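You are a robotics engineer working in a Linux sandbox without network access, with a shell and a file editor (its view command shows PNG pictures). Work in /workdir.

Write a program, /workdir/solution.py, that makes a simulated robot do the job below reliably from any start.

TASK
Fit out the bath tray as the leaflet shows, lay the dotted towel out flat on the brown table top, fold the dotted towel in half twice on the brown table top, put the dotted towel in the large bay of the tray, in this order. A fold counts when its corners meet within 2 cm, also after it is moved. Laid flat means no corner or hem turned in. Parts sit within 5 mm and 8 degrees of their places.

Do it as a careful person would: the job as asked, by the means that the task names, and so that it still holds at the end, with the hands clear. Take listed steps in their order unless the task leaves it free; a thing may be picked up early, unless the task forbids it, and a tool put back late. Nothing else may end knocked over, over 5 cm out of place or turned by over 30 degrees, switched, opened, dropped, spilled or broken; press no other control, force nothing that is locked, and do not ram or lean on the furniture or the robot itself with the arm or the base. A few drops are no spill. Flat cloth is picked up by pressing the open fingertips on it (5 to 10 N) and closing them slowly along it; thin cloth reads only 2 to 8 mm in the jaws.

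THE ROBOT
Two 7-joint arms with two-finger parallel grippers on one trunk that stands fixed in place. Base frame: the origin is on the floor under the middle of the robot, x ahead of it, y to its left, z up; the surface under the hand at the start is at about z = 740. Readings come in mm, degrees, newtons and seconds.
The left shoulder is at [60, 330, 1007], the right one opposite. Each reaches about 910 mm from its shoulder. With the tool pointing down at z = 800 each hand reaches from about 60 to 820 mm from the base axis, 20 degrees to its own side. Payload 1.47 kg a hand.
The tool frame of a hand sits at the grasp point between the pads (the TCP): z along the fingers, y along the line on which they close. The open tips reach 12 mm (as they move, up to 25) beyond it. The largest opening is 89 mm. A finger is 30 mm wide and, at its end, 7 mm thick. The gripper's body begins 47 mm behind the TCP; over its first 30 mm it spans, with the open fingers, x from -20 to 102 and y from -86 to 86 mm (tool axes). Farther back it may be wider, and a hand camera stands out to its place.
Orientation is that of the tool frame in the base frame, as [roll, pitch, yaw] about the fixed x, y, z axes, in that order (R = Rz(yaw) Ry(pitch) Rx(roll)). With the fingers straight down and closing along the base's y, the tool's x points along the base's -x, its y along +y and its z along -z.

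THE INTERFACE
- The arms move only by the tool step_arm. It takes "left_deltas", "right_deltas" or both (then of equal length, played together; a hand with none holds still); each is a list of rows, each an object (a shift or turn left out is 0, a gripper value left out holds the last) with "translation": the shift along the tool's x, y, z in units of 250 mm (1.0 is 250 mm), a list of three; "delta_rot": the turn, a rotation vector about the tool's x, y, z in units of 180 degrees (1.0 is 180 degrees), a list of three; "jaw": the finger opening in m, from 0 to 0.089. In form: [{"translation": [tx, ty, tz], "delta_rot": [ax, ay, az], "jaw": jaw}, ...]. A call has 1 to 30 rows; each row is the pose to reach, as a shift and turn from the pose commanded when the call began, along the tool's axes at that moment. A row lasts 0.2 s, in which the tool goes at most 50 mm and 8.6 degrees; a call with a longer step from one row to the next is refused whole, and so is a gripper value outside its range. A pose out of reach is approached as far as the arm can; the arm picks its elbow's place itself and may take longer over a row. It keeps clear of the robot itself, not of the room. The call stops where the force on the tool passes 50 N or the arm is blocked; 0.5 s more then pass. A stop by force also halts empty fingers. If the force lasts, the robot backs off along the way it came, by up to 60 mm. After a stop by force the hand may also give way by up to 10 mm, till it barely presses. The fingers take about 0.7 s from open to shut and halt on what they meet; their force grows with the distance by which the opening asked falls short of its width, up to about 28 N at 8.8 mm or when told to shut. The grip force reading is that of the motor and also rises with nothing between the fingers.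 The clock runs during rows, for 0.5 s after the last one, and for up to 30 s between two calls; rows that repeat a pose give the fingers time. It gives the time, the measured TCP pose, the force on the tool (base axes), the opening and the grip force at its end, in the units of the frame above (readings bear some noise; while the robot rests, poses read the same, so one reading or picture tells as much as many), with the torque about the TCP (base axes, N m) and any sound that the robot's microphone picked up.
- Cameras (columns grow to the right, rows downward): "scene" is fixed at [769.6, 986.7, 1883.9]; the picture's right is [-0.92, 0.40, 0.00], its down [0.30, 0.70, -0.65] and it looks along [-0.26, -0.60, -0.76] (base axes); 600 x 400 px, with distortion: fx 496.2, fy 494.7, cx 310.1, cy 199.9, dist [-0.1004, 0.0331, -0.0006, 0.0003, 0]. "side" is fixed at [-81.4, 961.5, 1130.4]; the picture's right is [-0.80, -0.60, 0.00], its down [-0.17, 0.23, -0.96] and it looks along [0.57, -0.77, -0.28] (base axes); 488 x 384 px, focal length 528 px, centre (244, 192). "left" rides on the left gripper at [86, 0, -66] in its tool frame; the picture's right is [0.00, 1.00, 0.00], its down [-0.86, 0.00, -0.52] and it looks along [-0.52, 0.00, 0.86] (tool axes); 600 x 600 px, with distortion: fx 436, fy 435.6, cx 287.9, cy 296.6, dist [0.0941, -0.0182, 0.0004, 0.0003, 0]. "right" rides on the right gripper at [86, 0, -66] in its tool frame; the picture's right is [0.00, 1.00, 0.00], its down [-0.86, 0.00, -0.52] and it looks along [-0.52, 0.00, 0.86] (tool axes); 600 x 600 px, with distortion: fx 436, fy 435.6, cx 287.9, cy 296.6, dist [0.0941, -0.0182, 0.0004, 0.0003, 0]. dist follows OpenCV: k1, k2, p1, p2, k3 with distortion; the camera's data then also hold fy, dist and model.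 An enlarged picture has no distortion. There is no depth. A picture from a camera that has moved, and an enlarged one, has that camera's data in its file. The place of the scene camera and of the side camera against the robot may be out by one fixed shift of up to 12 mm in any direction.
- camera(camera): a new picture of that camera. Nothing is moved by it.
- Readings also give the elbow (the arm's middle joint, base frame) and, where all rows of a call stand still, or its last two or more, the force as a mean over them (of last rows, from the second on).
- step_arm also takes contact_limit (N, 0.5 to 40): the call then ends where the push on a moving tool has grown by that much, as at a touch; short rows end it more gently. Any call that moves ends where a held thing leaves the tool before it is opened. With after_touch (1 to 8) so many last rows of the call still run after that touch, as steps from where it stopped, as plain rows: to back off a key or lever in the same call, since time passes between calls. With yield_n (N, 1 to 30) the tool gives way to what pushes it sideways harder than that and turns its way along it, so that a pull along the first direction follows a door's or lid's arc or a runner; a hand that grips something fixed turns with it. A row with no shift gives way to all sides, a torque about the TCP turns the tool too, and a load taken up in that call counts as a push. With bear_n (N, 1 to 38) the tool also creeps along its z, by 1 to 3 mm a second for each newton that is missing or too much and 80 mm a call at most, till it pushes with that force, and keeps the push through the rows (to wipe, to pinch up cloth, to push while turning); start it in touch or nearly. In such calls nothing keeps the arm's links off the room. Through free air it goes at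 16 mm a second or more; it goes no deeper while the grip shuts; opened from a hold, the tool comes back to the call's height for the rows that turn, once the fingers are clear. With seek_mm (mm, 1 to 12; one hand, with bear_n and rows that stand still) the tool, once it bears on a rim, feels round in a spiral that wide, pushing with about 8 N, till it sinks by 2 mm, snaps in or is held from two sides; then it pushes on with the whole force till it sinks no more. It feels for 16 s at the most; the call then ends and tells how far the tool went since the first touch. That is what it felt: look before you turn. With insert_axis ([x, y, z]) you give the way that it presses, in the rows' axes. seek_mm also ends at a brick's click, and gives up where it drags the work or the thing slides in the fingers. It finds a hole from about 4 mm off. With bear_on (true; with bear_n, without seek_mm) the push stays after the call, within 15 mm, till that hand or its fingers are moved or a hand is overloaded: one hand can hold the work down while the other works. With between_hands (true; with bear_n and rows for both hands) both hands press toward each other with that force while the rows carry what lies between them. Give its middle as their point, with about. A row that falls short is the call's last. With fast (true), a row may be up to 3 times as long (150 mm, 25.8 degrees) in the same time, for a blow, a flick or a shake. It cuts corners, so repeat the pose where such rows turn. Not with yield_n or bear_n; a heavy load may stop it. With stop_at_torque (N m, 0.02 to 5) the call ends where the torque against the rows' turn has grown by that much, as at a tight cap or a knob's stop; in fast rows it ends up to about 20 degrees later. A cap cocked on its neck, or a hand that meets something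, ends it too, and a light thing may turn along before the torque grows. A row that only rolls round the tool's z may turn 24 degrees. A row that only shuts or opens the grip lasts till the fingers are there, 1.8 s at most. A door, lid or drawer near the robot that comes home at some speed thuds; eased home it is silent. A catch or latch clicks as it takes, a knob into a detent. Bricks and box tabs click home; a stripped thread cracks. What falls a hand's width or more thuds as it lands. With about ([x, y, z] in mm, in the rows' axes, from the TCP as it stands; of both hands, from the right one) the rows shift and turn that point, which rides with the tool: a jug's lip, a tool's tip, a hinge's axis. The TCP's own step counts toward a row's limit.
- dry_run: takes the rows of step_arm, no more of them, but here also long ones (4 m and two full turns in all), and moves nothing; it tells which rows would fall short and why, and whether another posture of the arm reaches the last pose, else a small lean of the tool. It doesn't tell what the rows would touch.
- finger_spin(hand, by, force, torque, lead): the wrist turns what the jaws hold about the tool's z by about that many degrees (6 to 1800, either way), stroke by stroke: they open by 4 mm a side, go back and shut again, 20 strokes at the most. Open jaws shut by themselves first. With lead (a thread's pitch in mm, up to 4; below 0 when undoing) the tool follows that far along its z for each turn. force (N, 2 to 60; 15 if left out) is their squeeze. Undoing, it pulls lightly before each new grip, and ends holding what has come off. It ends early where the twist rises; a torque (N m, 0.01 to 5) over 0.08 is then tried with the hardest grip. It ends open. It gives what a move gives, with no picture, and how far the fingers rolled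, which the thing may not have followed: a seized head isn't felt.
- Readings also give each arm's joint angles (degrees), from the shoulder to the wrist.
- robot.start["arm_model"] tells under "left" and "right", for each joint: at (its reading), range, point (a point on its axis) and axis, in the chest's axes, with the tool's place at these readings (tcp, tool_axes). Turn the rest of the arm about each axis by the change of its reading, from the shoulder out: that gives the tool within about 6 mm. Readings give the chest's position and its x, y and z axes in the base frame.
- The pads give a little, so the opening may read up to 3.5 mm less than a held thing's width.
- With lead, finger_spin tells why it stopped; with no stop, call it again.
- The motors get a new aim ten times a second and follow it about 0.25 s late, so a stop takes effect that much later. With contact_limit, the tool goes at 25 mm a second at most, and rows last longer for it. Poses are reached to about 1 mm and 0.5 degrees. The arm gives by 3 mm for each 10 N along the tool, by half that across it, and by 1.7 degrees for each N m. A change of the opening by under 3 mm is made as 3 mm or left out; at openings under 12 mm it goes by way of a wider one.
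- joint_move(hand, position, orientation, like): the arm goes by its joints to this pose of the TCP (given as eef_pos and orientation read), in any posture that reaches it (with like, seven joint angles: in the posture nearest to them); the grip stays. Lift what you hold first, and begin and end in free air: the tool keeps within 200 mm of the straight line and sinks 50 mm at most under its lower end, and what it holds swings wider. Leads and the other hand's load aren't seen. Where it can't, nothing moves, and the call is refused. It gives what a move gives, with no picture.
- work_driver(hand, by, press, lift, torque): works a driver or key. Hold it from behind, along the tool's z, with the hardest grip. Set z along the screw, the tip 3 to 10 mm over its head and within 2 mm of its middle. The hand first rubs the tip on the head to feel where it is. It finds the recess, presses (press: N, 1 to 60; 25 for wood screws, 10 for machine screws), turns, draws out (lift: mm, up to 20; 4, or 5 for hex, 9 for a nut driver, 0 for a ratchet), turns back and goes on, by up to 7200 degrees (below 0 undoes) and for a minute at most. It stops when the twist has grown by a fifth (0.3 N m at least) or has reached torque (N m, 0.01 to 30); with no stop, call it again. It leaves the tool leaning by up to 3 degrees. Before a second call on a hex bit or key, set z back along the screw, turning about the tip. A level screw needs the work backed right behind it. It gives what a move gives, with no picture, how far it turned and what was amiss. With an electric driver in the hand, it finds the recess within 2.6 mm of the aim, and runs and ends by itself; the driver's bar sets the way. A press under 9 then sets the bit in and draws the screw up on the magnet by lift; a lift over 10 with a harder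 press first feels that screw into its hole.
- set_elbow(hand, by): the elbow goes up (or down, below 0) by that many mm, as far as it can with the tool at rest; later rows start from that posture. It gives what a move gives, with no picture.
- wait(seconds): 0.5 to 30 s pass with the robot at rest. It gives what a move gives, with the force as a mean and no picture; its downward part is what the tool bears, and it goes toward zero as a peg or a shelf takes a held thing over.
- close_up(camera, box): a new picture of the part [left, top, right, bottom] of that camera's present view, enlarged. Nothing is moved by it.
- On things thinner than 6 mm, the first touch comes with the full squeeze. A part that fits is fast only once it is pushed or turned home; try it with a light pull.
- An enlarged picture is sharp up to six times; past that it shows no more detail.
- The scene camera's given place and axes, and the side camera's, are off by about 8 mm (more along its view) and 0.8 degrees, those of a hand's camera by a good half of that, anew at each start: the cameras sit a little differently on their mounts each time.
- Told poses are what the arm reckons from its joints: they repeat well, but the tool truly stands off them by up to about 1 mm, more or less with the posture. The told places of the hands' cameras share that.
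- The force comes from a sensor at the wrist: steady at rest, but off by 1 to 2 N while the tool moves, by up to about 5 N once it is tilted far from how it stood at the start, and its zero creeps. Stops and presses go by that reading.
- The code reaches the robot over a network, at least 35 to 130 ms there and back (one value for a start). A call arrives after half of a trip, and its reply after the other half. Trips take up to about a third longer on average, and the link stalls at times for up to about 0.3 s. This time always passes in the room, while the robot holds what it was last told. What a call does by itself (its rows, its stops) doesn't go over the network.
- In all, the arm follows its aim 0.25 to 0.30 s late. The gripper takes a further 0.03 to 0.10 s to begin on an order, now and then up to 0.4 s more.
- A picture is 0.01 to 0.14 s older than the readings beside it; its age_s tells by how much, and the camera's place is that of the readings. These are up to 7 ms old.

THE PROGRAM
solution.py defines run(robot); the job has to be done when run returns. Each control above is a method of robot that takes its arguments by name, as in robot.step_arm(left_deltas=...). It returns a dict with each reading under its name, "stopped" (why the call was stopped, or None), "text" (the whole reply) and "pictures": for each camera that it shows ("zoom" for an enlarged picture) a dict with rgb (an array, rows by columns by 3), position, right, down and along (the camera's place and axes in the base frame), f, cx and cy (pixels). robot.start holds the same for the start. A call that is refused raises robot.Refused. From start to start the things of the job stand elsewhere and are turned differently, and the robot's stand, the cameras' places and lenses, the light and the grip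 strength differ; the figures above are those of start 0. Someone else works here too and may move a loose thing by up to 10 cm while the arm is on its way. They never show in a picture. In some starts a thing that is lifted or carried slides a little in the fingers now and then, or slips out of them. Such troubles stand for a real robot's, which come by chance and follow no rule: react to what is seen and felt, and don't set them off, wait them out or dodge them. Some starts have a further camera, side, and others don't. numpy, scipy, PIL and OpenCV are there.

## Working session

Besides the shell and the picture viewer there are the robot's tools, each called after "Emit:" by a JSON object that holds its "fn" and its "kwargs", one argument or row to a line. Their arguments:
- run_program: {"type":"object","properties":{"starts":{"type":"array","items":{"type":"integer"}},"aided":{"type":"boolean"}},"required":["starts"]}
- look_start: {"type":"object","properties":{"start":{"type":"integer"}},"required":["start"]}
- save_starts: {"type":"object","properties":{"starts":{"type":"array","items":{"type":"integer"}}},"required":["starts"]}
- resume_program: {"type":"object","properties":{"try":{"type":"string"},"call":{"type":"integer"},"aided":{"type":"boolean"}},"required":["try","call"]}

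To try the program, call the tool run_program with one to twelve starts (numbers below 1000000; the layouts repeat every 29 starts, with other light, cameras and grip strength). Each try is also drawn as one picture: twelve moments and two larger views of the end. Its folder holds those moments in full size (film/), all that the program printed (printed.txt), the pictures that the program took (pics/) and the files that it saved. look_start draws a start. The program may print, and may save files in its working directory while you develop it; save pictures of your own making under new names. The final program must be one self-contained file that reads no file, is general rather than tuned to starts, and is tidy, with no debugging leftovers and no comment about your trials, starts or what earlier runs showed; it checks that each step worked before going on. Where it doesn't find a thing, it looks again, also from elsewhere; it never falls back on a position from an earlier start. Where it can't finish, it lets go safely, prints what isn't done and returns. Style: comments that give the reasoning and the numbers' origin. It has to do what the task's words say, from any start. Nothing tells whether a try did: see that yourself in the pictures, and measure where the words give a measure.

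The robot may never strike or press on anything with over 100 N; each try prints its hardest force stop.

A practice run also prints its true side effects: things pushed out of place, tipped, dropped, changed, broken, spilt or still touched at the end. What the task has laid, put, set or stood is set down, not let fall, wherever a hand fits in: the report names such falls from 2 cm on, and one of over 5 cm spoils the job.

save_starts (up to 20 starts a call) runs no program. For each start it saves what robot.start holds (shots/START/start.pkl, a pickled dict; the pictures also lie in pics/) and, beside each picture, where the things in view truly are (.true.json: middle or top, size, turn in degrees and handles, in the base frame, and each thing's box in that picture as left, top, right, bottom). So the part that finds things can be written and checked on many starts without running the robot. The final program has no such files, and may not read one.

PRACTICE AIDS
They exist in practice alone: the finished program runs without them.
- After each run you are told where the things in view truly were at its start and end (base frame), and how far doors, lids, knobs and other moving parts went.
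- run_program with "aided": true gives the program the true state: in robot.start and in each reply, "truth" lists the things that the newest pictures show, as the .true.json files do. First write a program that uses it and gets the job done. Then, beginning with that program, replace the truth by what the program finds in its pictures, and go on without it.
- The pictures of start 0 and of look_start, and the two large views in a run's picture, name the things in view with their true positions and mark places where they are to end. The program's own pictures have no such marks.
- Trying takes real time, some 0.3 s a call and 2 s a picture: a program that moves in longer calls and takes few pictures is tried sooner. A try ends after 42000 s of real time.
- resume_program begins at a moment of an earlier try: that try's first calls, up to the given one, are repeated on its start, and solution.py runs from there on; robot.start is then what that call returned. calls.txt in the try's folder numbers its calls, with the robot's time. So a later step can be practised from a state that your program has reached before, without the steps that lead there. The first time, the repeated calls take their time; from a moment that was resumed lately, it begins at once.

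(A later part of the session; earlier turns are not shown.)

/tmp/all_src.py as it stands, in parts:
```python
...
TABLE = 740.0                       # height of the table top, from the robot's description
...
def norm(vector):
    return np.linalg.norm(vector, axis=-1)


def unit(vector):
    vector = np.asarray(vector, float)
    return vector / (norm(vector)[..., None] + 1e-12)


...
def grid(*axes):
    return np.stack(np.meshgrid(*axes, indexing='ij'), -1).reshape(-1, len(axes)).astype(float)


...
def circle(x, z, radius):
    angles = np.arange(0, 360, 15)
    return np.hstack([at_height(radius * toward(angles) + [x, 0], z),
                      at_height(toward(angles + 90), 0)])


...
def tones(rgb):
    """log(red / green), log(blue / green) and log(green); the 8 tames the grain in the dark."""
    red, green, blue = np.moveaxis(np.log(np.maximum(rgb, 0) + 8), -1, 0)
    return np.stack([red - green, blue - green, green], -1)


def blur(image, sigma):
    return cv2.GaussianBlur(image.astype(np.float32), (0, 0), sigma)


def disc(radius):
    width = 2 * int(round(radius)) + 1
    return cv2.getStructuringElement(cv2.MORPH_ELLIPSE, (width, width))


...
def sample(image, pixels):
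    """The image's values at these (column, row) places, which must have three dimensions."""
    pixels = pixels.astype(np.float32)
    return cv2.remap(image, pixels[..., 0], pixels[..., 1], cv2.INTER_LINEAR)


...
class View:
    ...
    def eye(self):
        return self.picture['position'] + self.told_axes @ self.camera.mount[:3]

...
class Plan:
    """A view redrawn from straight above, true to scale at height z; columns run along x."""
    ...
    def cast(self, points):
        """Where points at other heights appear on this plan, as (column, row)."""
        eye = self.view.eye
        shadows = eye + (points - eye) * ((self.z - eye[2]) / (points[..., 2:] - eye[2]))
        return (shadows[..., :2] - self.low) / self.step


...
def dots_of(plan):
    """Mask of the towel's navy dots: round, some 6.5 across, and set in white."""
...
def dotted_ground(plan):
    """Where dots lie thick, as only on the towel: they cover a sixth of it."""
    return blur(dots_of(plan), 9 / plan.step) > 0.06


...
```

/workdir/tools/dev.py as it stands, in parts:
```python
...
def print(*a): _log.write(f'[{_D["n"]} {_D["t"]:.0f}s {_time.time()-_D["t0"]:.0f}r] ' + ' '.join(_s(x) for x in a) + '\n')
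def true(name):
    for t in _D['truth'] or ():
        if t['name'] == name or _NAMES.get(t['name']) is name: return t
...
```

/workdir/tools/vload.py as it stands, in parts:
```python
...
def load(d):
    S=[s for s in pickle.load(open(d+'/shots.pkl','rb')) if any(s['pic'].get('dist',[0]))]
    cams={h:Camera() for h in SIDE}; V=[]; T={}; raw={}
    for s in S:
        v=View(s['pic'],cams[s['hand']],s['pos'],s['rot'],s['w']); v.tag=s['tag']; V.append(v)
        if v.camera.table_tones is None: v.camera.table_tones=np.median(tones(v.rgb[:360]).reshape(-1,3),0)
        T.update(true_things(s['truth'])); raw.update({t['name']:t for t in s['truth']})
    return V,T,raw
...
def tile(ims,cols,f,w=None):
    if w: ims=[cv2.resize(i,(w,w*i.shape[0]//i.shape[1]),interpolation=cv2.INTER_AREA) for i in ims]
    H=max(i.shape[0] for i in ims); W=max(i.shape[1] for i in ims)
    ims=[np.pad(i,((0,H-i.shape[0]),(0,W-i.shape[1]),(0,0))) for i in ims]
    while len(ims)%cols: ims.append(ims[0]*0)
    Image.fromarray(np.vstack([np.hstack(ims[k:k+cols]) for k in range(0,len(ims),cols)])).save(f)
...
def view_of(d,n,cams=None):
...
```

View /workdir/start0/pics/000_scene.png

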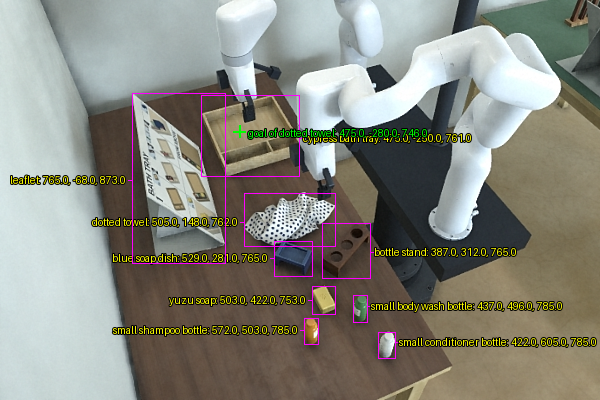

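```bash
cd /workdir; ls runs | tail -30 | tr '\n' ' '; python3 tools/tops.py /tmp/v/a.png 300 heap,trail,triangle,flat runs/010_start{0,2,10,24}; grep -h TOP runs/010_start{0,2,10,24}/log.txt | cut -c1-200; python3 - <<'E'
import json
t=json.load(open('/workdir/shots/0/pics/000_scene.true.json')) if False else None
import glob
f=glob.glob('/workdir/shots/0/**/*scene*.true.json',recursive=True)[0]
d=json.load(open(f))
d=d if isinstance(d,list) else d.get('things',d)
for t in d:
    if 'towel' in t['name']: print(t)
E
```

```text
006_start23 006_start24 006_start26 006_start4 006_start7 006_start9 007_start10 007_start2 007_start22 007_start24 008_start0 008_start10 008_start2 008_start22 008_start24 008_start26 009_start0 009_start10 009_start2 009_start22 009_start24 009_start26 010_start0 010_start10 010_start2 010_start20 010_start22 010_start24 010_start26 010_start7 [32 68s 222r] TOP heap view4 [[503.0,128.0,741.0],[618.0,114.0,748.0],[429.0,98.0,772.0],[340.0,139.0,741.0]] 0.2 807.0
[42 97s 584r] TOP trail view6 [[460.0,206.0,757.0],[425.0,154.0,741.0],[452.0,33.0,741.0],[446.0,-44.0,930.0]] 0.3 948.0
[32 64s 207r] TOP heap view4 [[408.0,62.0,741.0],[503.0,31.0,752.0],[308.0,-28.0,781.0],[230.0,4.0,741.0]] 0.2 798.0
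[42 98s 683r] TOP trail view6 [[509.0,150.0,747.0],[361.0,203.0,743.0],[319.0,-37.0,741.0],[410.0,-38.0,920.0]] 0.3 957.0
[55 125s 1108r] TOP triangle view8 [[362.0,207.0,741.0],[474.0,395.0,741.0],[298.0,157.0,742.0],[482.0,-5.0,761.0]] 0.5 793.0
[71 158s 1528r] TOP flat view12 [[312.0,121.0,741.0],[244.0,387.0,741.0],[426.0,227.0,743.0],[463.0,53.0,744.0]] 0.6 776.0
[28 55s 184r] TOP heap view4 [[433.0,-50.0,741.0],[547.0,-91.0,749.0],[334.0,-64.0,766.0],[267.0,-65.0,741.0]] 0.2 803.0
[38 86s 542r] TOP trail view6 [[433.0,-50.0,741.0],[547.0,-91.0,749.0],[334.0,-64.0,766.0],[267.0,-65.0,741.0]] 0.2 803.0
[28 53s 163r] TOP heap view4 [[601.0,49.0,741.0],[673.0,-35.0,752.0],[469.0,57.0,748.0],[416.0,105.0,741.0]] 0.2 797.0
[38 85s 543r] TOP trail view6 [[539.0,148.0,747.0],[502.0,111.0,742.0],[529.0,29.0,741.0],[548.0,-95.0,933.0]] 0.3 945.0
[51 107s 928r] TOP triangle view8 [[437.0,110.0,741.0],[644.0,246.0,741.0],[542.0,163.0,742.0],[655.0,-72.0,772.0]] 0.5 784.0
[67 146s 1356r] TOP flat view12 [[664.0,270.0,743.0],[411.0,290.0,741.0],[496.0,66.0,747.0],[662.0,-57.0,754.0]] 0.7 775.0
[82 178s 1616r] TOP fold1 view17 [[661.0,272.0,745.0],[557.0,186.0,741.0],[770.0,178.0,760.0],[746.0,-28.0,769.0]] 0.3 770.0
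[93 199s 1685r] TOP fold2 view20 [[661.0,272.0,745.0],[557.0,186.0,741.0],[770.0,178.0,760.0],[746.0,-28.0,769.0]] 0.3 770.0
{'name': 'dotted towel', 'centre': [505.0, 148.0, 762.0], 'corners': [[340.0, 139.0, 741.0], [406.0, 71.0, 744.0], [618.0, 114.0, 748.0], [560.0, 210.0, 750.0]], 'top_z': 807.0, 'own_corners': [[503.0, 128.0, 741.0], [618.0, 114.0, 748.0], [429.0, 98.0, 772.0], [340.0, 139.0, 741.0]], 'lies_open': 0.22, 'box': [244, 193, 335, 246]}
```

View /tmp/v/a.png

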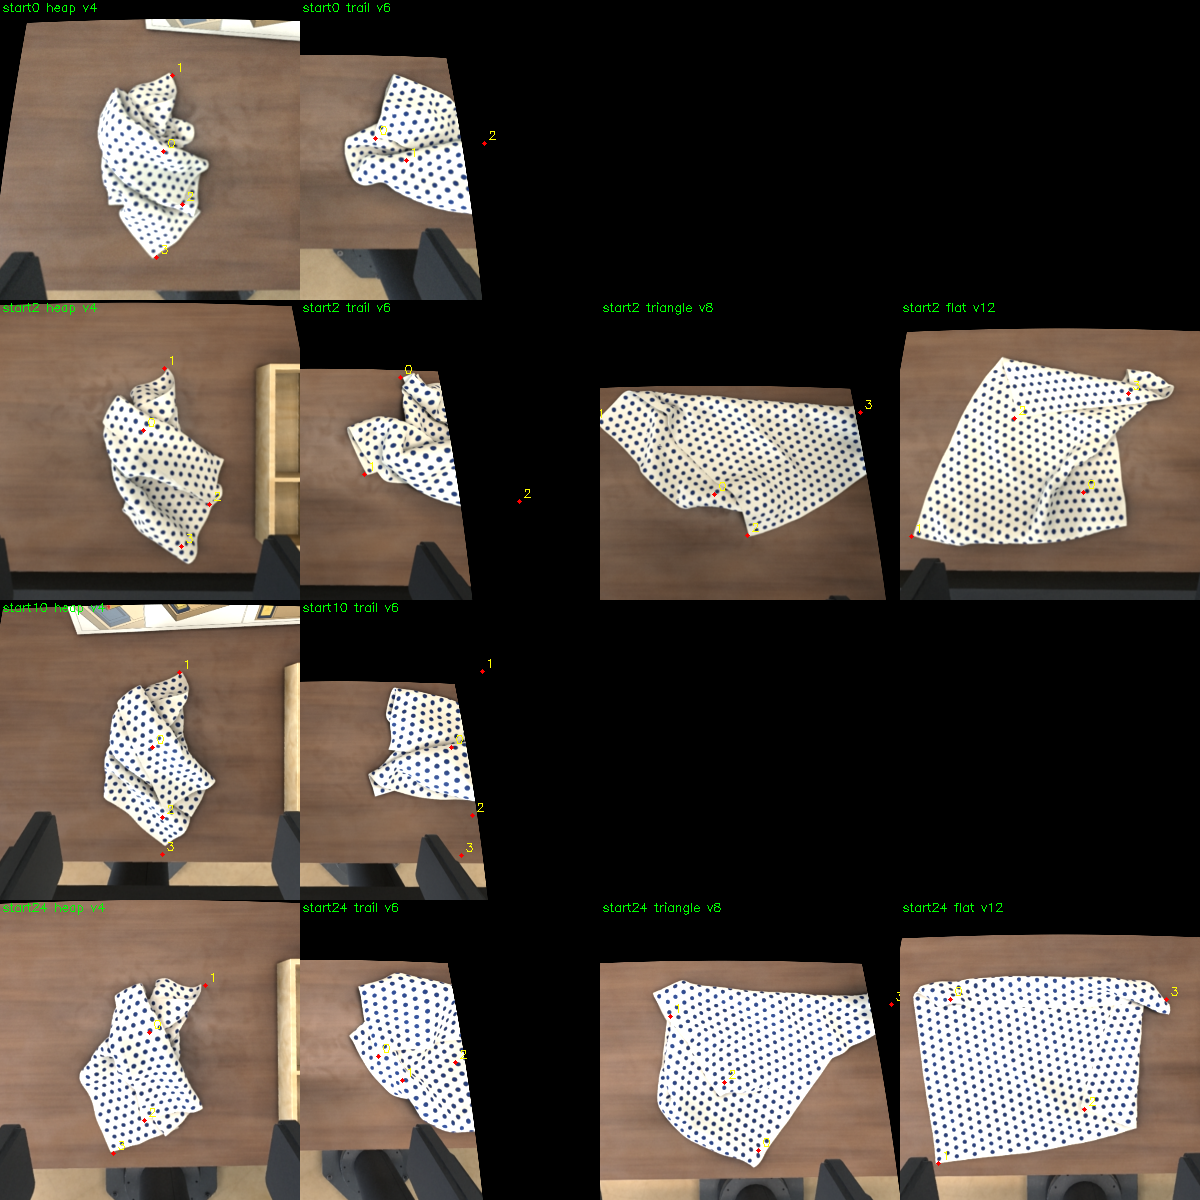

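```bash
cd /workdir; cat > /tmp/a.py <<'E'
exec(open('/workdir/tools/vload.py').read())
ims=[]
for d,n,c,R in (('010_start24',12,(520,130),200),('010_start2',12,(370,230),200)):
    v=view_of(d,n); c=np.array(c,float); w=760
    p=Plan(v,c-R,c+R-.01,742,2*R/w); im=np.ascontiguousarray(np.clip(p.rgb,0,255).astype(np.uint8).transpose(1,0,2)[::-1,::-1]); ims.append(im)
tile(ims,2,'/tmp/v/a.png')
E
python3 /tmp/a.py
```

```text
(no output)
```

View /tmp/v/a.png

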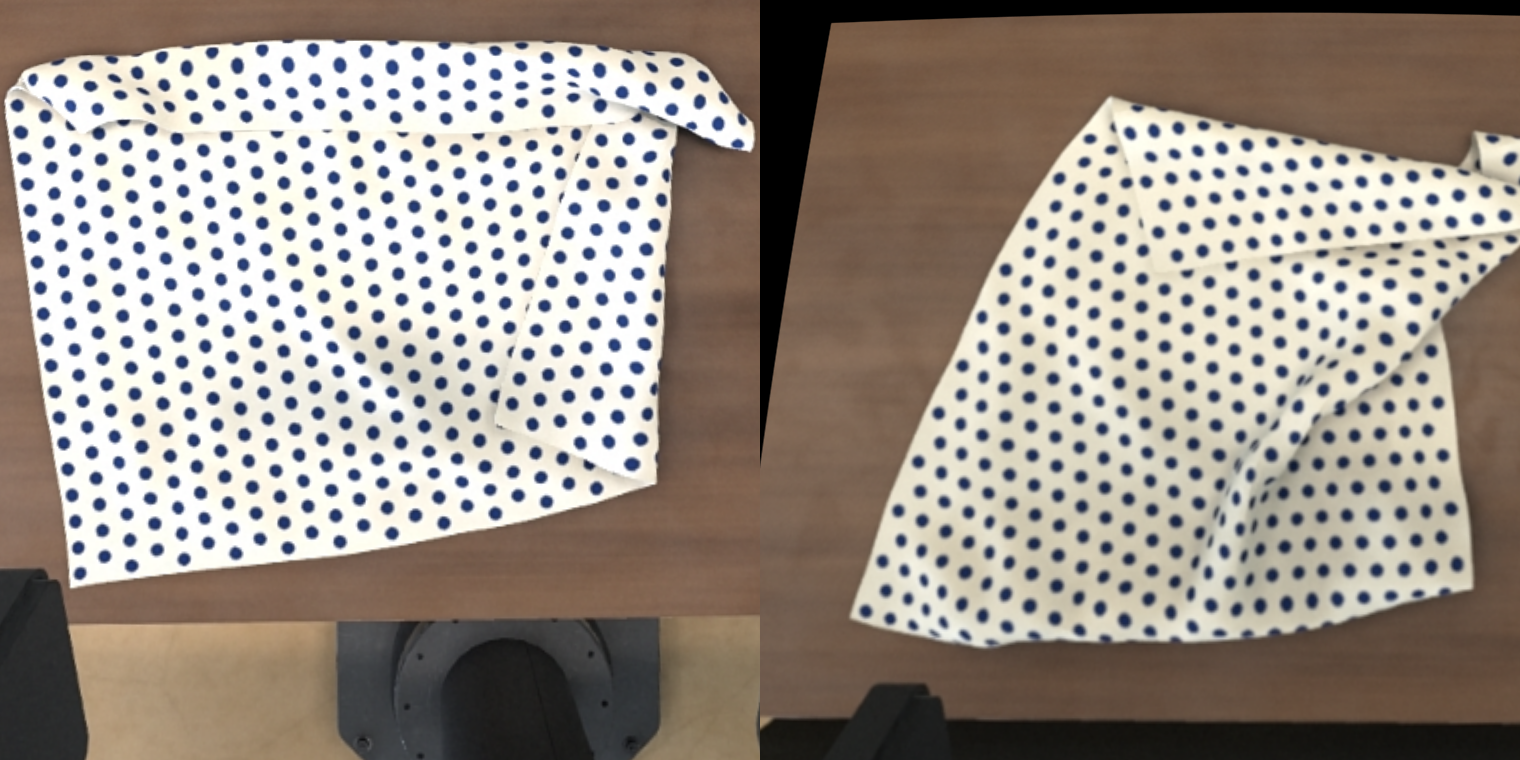

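```bash
cd /workdir; cat > src/g_cloth.py <<'E'


# ---------------------------------------------------------------------------------------------
# Reading the towel
#
# Its dots stand in 25 rows parallel to the short hems, 14 apart both ways, every other row set
# off by half. Places on the cloth are (along the long hem, along the short hem) from a corner.
# A fold cuts through dots and a hem never does, which tells a corner from a mere point.
# ---------------------------------------------------------------------------------------------

LONG, SHORT = 350.0, 280.0
CORNER_DOTS = np.array(sorted(((u, v) for u in range(7, 64, 14) for v in range(7, 64, 7)
                               if (u // 14 + v // 7) % 2 and u + v <= 70), key=sum), float)


class Corner:
    """A corner of the towel: its tip, and unit vectors along its long and its short hem."""

    def __init__(self, tip, hems, score=0.0, free=1.0):
        self.tip, self.hems, self.score, self.free = tip, hems, score, free

    @property
    def inward(self):
        return unit(self.hems.sum(0))


class Cloth:
    """The towel as one view shows it."""

    def __init__(self, view, centre, radius, z=TABLE + 3):
        self.plan = plan = Plan(view, centre[:2] - radius, centre[:2] + radius, z, 0.6)
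        dots = dots_of(plan)
        _, _, stats, centres = cv2.connectedComponentsWithStats(dots.astype(np.uint8), connectivity=4)
        self.dots = plan.low + centres[1:] * plan.step
        self.sizes = stats[1:, cv2.CC_STAT_AREA] * plan.step ** 2
        near = cv2.dilate(dots.astype(np.uint8), disc(13 / plan.step)) > 0
        red, blue = np.moveaxis(plan.tones[..., :2] + plan.tones[..., 2:], -1, 0)
        brightest = cv2.dilate(blur(blue, 1), disc(6 / plan.step))
        self.white = near & (blue > np.maximum(brightest - 0.5, 0.3)) & plan.seen
        self.mask = self.white | near & (blur(blue - red, 1) > 0.45) & plan.seen

    def share(self, mask, points):
        return sample(mask.astype(np.float32), (points - self.plan.low) / self.plan.step)

    def corners(self):
        if len(self.dots) < 12:
            return []
        tree = cKDTree(self.dots)
        near = tree.query(self.dots, 7)[1]
        triples = np.vstack([near[:, [0, j, k]] for j, k in itertools.permutations(range(1, 7), 2)])
        found = self.dots[triples]
        stretch = np.linalg.svd(hems_of(found), compute_uv=False)
        found = found[(stretch[:, 0] < 1.35) & (stretch[:, 0] > 0.8) & (stretch[:, 1] > 0.45)]
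        fits = []
        for place in CORNER_DOTS[3:]:
            guess = carry(found, place[None])[:, 0]
            miss, index = tree.query(guess)
            found = np.hstack([found, np.where(miss[:, None] < 4.5, self.dots[index], guess)[:, None]])
            fits.append(np.clip(1.3 - miss / 4, 0, 1))
        fits = np.array(fits).T
        line = np.arange(3.0, 52, 2)
        strip = lambda inset, line=line: np.vstack([grid([inset], line), grid(line, [inset])])
        margin = self.share(self.white, carry(found, strip(1.8)))
        gaps = self.share(self.white, carry(found, grid([20, 22, 48, 50], [1.5])))
        outside = self.share(~self.mask & self.plan.seen, carry(found, strip(-4.0, line - 6)))
        weights = 1 / CORNER_DOTS[3:].sum(1)
        fit = fits @ weights / weights.sum()
        self.dbg = np.stack([fit, margin.mean(1), gaps.mean(1), outside[:, :25].mean(1), outside[:, 25:].mean(1)], 1)
        scores = fit * margin.mean(1) * (0.5 + 0.5 * gaps.mean(1))
        free = outside.mean(1)
        tips = carry(found, np.zeros((1, 2)))[:, 0]
        hems = unit(hems_of(found[:, :7]))
        corners = []
        for k in np.argsort(-scores * free)[:60]:
            if scores[k] * free[k] > 0.35 and all(norm(tips[k] - other.tip) > 20 for other in corners):
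                corners.append(Corner(tips[k], hems[k], scores[k], free[k])); corners[-1].dbg = self.dbg[k]
        return corners


def carry(found, places):
    """Where places on the cloth lie, going by the nearest of the first corner dots as found."""
    known = np.c_[CORNER_DOTS[:found.shape[1]], np.ones(found.shape[1])]
    shares = []
    for place in places:
        weights = np.exp(-norm(known[:, :2] - place) / 9)
        shares.append([*place, 1] @ np.linalg.pinv(known * weights[:, None]) * weights)
    return np.array(shares) @ found


def hems_of(found):
    """What a millimetre along either hem comes to in the plan."""
    known = CORNER_DOTS[:found.shape[1]]
    return np.linalg.pinv(known - known.mean(0)) @ found
E
cat > tools/cview.py <<'E'
exec(open('/workdir/tools/vload.py').read())
import re
def cloth_im(v,c=None,R=230,w=380,label='',z=743,show=True):
    t=v.raw.get('dotted towel')
    if c is None:
        p=Plan(v,v.eye[:2]-450,v.eye[:2]+450,743,1.5); m=dotted_ground(p); c=np.median(p.xy[m],0) if m.any() else v.eye[:2]
    C=Cloth(v,np.array(c,float),R,z); p=C.plan; cs=C.corners()
    im=np.clip(p.rgb,0,255).astype(np.uint8)
    ct,_=cv2.findContours(C.mask.astype(np.uint8),cv2.RETR_EXTERNAL,cv2.CHAIN_APPROX_NONE); cv2.drawContours(im,ct,-1,(0,200,0),1)
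    im=cv2.resize(np.ascontiguousarray(im.transpose(1,0,2)[::-1,::-1]),(w,w),interpolation=cv2.INTER_AREA)
    px=lambda q:tuple(int(round(k)) for k in (w-(np.array(q[:2])-p.low)[::-1]*w/(2*R)))
    tc=[p.cast(np.array(q,float))*p.step+p.low for q in (t['own_corners'] if t else [])]
    for k,q in enumerate(tc): cv2.circle(im,px(q),2,(255,0,255),-1); cv2.putText(im,str(k),px(q+[4,-4]),0,.4,(255,255,0))
    for k in cs:
        cv2.line(im,px(k.tip),px(k.tip+40*k.hems[0]),(255,0,0),2); cv2.line(im,px(k.tip),px(k.tip+25*k.hems[1]),(0,160,255),2)
        cv2.putText(im,f'{k.score*100:.0f}/{k.free*100:.0f}',px(k.tip-16*k.inward+[0,20]),0,.38,(0,255,255))
        d=[norm(k.tip-q) for q in tc]
        if show: print(label,k.tip.round(),'score %.2f free %.2f'%(k.score,k.free),getattr(k,'dbg',''),('c%d off %.0f'%(np.argmin(d),min(d))) if d else '')
    cv2.putText(im,label,(2,11),0,.4,(0,255,0)); return im
E
cat > /tmp/a.py <<'E'
exec(open('/workdir/tools/cview.py').read())
ims=[]
print(CORNER_DOTS.T)
for d in sorted(glob.glob('runs/010_*')):
    d=os.path.basename(d)
    for tag,n in re.findall(r'TOP (\S+) view(\d+)',open(f'runs/{d}/log.txt').read()):
        if tag in('heap','triangle','flat'): ims.append(cloth_im(view_of(d,int(n)),R=190 if tag=='heap' else 230,label=f'{d[9:]} {tag}'))
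tile(ims[:16],4,'/tmp/v/a.png')
E
time python3 /tmp/a.py
```

```text
[[ 7.  7. 21.  7. 35. 21.  7. 35. 21. 49.  7. 35. 63.]
 [ 7. 21. 14. 35.  7. 28. 49. 21. 42. 14. 63. 35.  7.]]
0 heap [341. 143.] score 0.87 free 1.00 [0.87 1.   1.   1.   1.  ] c3 off 4
0 heap [391. 188.] score 0.88 free 0.56 [0.88 1.   1.   0.12 1.  ] c3 off 70
10 heap [282. -71.] score 0.83 free 1.00 [0.83 1.   1.   1.   1.  ] c3 off 15
10 heap [ 393. -139.] score 0.67 free 0.63 [0.75 0.89 1.   1.   0.26] c0 off 98
10 heap [296. -51.] score 0.73 free 0.54 [0.73 1.   1.   0.08 1.  ] c3 off 32
10 heap [351.  16.] score 0.73 free 0.52 [0.73 1.   1.   0.04 1.  ] c2 off 85
10 heap [340.  -4.] score 0.73 free 0.52 [0.73 1.   1.   0.03 1.  ] c2 off 63
2 heap [367. -61.] score 0.68 free 0.64 [0.96 0.94 0.5  1.   0.28] c2 off 75
2 heap [297. -45.] score 0.86 free 0.50 [0.88 0.98 1.   0.96 0.04] c2 off 6
2 triangle [472. 390.] score 0.99 free 0.96 [0.99 1.   1.   0.96 0.96] c1 off 5
2 triangle [519. 343.] score 0.99 free 0.48 [0.99 1.   1.   0.04 0.92] c1 off 68
2 triangle [309. 157.] score 0.83 free 0.50 [0.83 1.   1.   0.08 0.92] c2 off 10
2 triangle [416. 332.] score 0.65 free 0.54 [0.91 0.96 0.5  1.   0.08] c1 off 85
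2 flat [266.  55.] score 1.00 free 0.54 [1.   1.   1.   0.08 1.  ] c0 off 80
2 flat [365.  67.] score 1.00 free 0.54 [1.   1.   1.   0.08 1.  ] c0 off 75
2 flat [297. 365.] score 1.00 free 0.54 [1.   1.   1.   0.08 1.  ] c1 off 57
2 flat [424. 309.] score 1.00 free 0.54 [1.   1.   1.   0.08 1.  ] c2 off 82
2 flat [336. 349.] score 1.00 free 0.54 [1.   1.   1.   0.08 1.  ] c1 off 98
2 flat [362. 339.] score 0.99 free 0.54 [0.99 1.   1.   0.08 1.  ] c1 off 126
2 flat [399. 321.] score 0.99 free 0.54 [0.99 1.   1.   0.08 1.  ] c2 off 98
2 flat [461. 288.] score 0.99 free 0.54 [0.99 1.   1.   0.07 1.  ] c2 off 71
2 flat [244. 382.] score 0.70 free 0.74 [0.78 0.89 1.   0.48 1.  ] c1 off 4
2 flat [324.  63.] score 1.00 free 0.52 [1.   1.   1.   0.04 1.  ] c0 off 59
2 flat [296.  59.] score 0.99 free 0.52 [0.99 1.   1.   0.04 1.  ] c0 off 65
2 flat [270. 372.] score 0.96 free 0.52 [0.96 1.   1.   0.04 1.  ] c1 off 29
2 flat [484. 274.] score 0.92 free 0.54 [0.92 1.   1.   0.08 1.  ] c2 off 74
2 flat [504. 257.] score 0.68 free 0.56 [0.69 0.99 1.   0.11 1.  ] c2 off 84
20 heap [ 525. -114.] score 0.72 free 0.59 [0.78 0.92 1.   0.99 0.19] c2 off 106
22 heap [ 452. -150.] score 0.54 free 1.00 [0.78 0.93 0.5  1.   1.  ] c3 off 8
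24 heap [419. 107.] score 0.98 free 1.00 [0.98 1.   1.   1.   1.  ] c3 off 3
24 heap [480. 132.] score 0.98 free 0.54 [0.98 1.   1.   0.08 1.  ] c3 off 68
24 heap [443. 117.] score 0.98 free 0.52 [0.98 1.   1.   0.05 1.  ] c3 off 29
24 heap [505. 138.] score 0.98 free 0.51 [0.98 1.   1.   0.03 1.  ] c2 off 89
24 heap [523. 152.] score 0.80 free 0.54 [0.8  1.   1.   0.08 1.  ] c2 off 110
24 heap [445.  32.] score 0.67 free 0.54 [0.69 0.96 1.   1.   0.08] c2 off 34
24 triangle [676. 272.] score 0.74 free 0.95 [0.89 0.83 1.   1.   0.9 ] c1 off 42
24 triangle [497.  56.] score 1.00 free 0.54 [1.   1.   1.   0.08 1.  ] c0 off 81
24 triangle [464.  80.] score 1.00 free 0.53 [1.   1.   1.   0.06 1.  ] c0 off 40
24 triangle [420. 108.] score 0.98 free 0.54 [0.98 1.   1.   0.08 1.  ] c0 off 18
24 triangle [442.  96.] score 1.00 free 0.52 [1.   1.   1.   0.04 1.  ] c0 off 15
24 triangle [520.  40.] score 0.94 free 0.53 [0.94 1.   1.   0.05 1.  ] c0 off 108
24 triangle [542.  24.] score 0.86 free 0.53 [0.86 1.   1.   0.05 1.  ] c0 off 135
24 flat [424. 184.] score 1.00 free 0.54 [1.   1.   1.   0.08 1.  ] c1 off 106
24 flat [422. 211.] score 1.00 free 0.54 [1.   1.   1.   0.08 1.  ] c1 off 79
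24 flat [418. 239.] score 1.00 free 0.54 [1.   1.   1.   0.08 1.  ] c1 off 51
24 flat [427. 156.] score 1.00 free 0.54 [1.   1.   1.   0.08 1.  ] c2 off 113
24 flat [415. 267.] score 1.00 free 0.54 [1.   1.   1.   0.08 1.  ] c1 off 23
24 flat [442.  74.] score 0.99 free 0.54 [0.99 1.   1.   0.08 1.  ] c2 off 54
24 flat [434. 115.] score 0.99 free 0.54 [0.99 1.   1.   0.08 1.  ] c2 off 79
24 flat [670. 328.] score 0.81 free 0.61 [0.81 1.   1.   1.   0.23] c0 off 58
24 flat [451.  34.] score 0.87 free 0.54 [0.87 1.   1.   0.08 1.  ] c2 off 54
24 flat [459.   8.] score 0.75 free 0.54 [0.75 1.   1.   0.08 1.  ] c2 off 68
26 triangle [443. 244.] score 1.00 free 1.00 [1. 1. 1. 1. 1.] c1 off 6
26 triangle [567. 154.] score 0.95 free 0.67 [0.99 0.96 1.   0.33 1.  ] c1 off 147
26 triangle [548. 174.] score 1.00 free 0.54 [1.   1.   1.   0.08 1.  ] c1 off 121
26 triangle [526. 191.] score 1.00 free 0.54 [1.   1.   1.   0.08 1.  ] c1 off 93
26 triangle [491. 214.] score 1.00 free 0.54 [1.   1.   1.   0.08 1.  ] c1 off 51
26 triangle [467. 229.] score 1.00 free 0.54 [1.   1.   1.   0.08 1.  ] c1 off 23
26 flat [392. 196.] score 1.00 free 0.54 [1.   1.   1.   0.08 1.  ] c1 off 17
26 flat [506. 183.] score 1.00 free 0.54 [1.   1.   1.   0.08 1.  ] c2 off 73
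26 flat [362. 199.] score 0.99 free 0.55 [0.99 1.   1.   0.09 1.  ] c1 off 44
26 flat [533. 175.] score 0.98 free 0.54 [0.98 1.   1.   0.08 1.  ] c2 off 64
26 flat [478. 189.] score 0.97 free 0.54 [0.97 1.   1.   0.08 1.  ] c1 off 75
26 flat [435. 193.] score 0.92 free 0.54 [0.92 1.   1.   0.08 1.  ] c1 off 33
26 flat [573. 161.] score 0.82 free 0.54 [0.82 1.   1.   0.08 1.  ] c2 off 71
7 heap [404.  60.] score 0.87 free 1.00 [0.87 1.   1.   1.   1.  ] c3 off 4
7 heap [522. -67.] score 0.84 free 0.49 [0.84 1.   1.   0.84 0.14] c2 off 97
7 heap [428.  72.] score 0.79 free 0.52 [0.79 1.   1.   0.04 1.  ] c3 off 23
7 heap [465.  89.] score 0.69 free 0.52 [0.73 0.94 1.   0.05 1.  ] c3 off 64
7 heap [478. -48.] score 0.71 free 0.50 [0.75 0.95 1.   0.99 0.  ] c2 off 73
real	0m3.963s
user	0m3.969s
sys	0m0.327s
```

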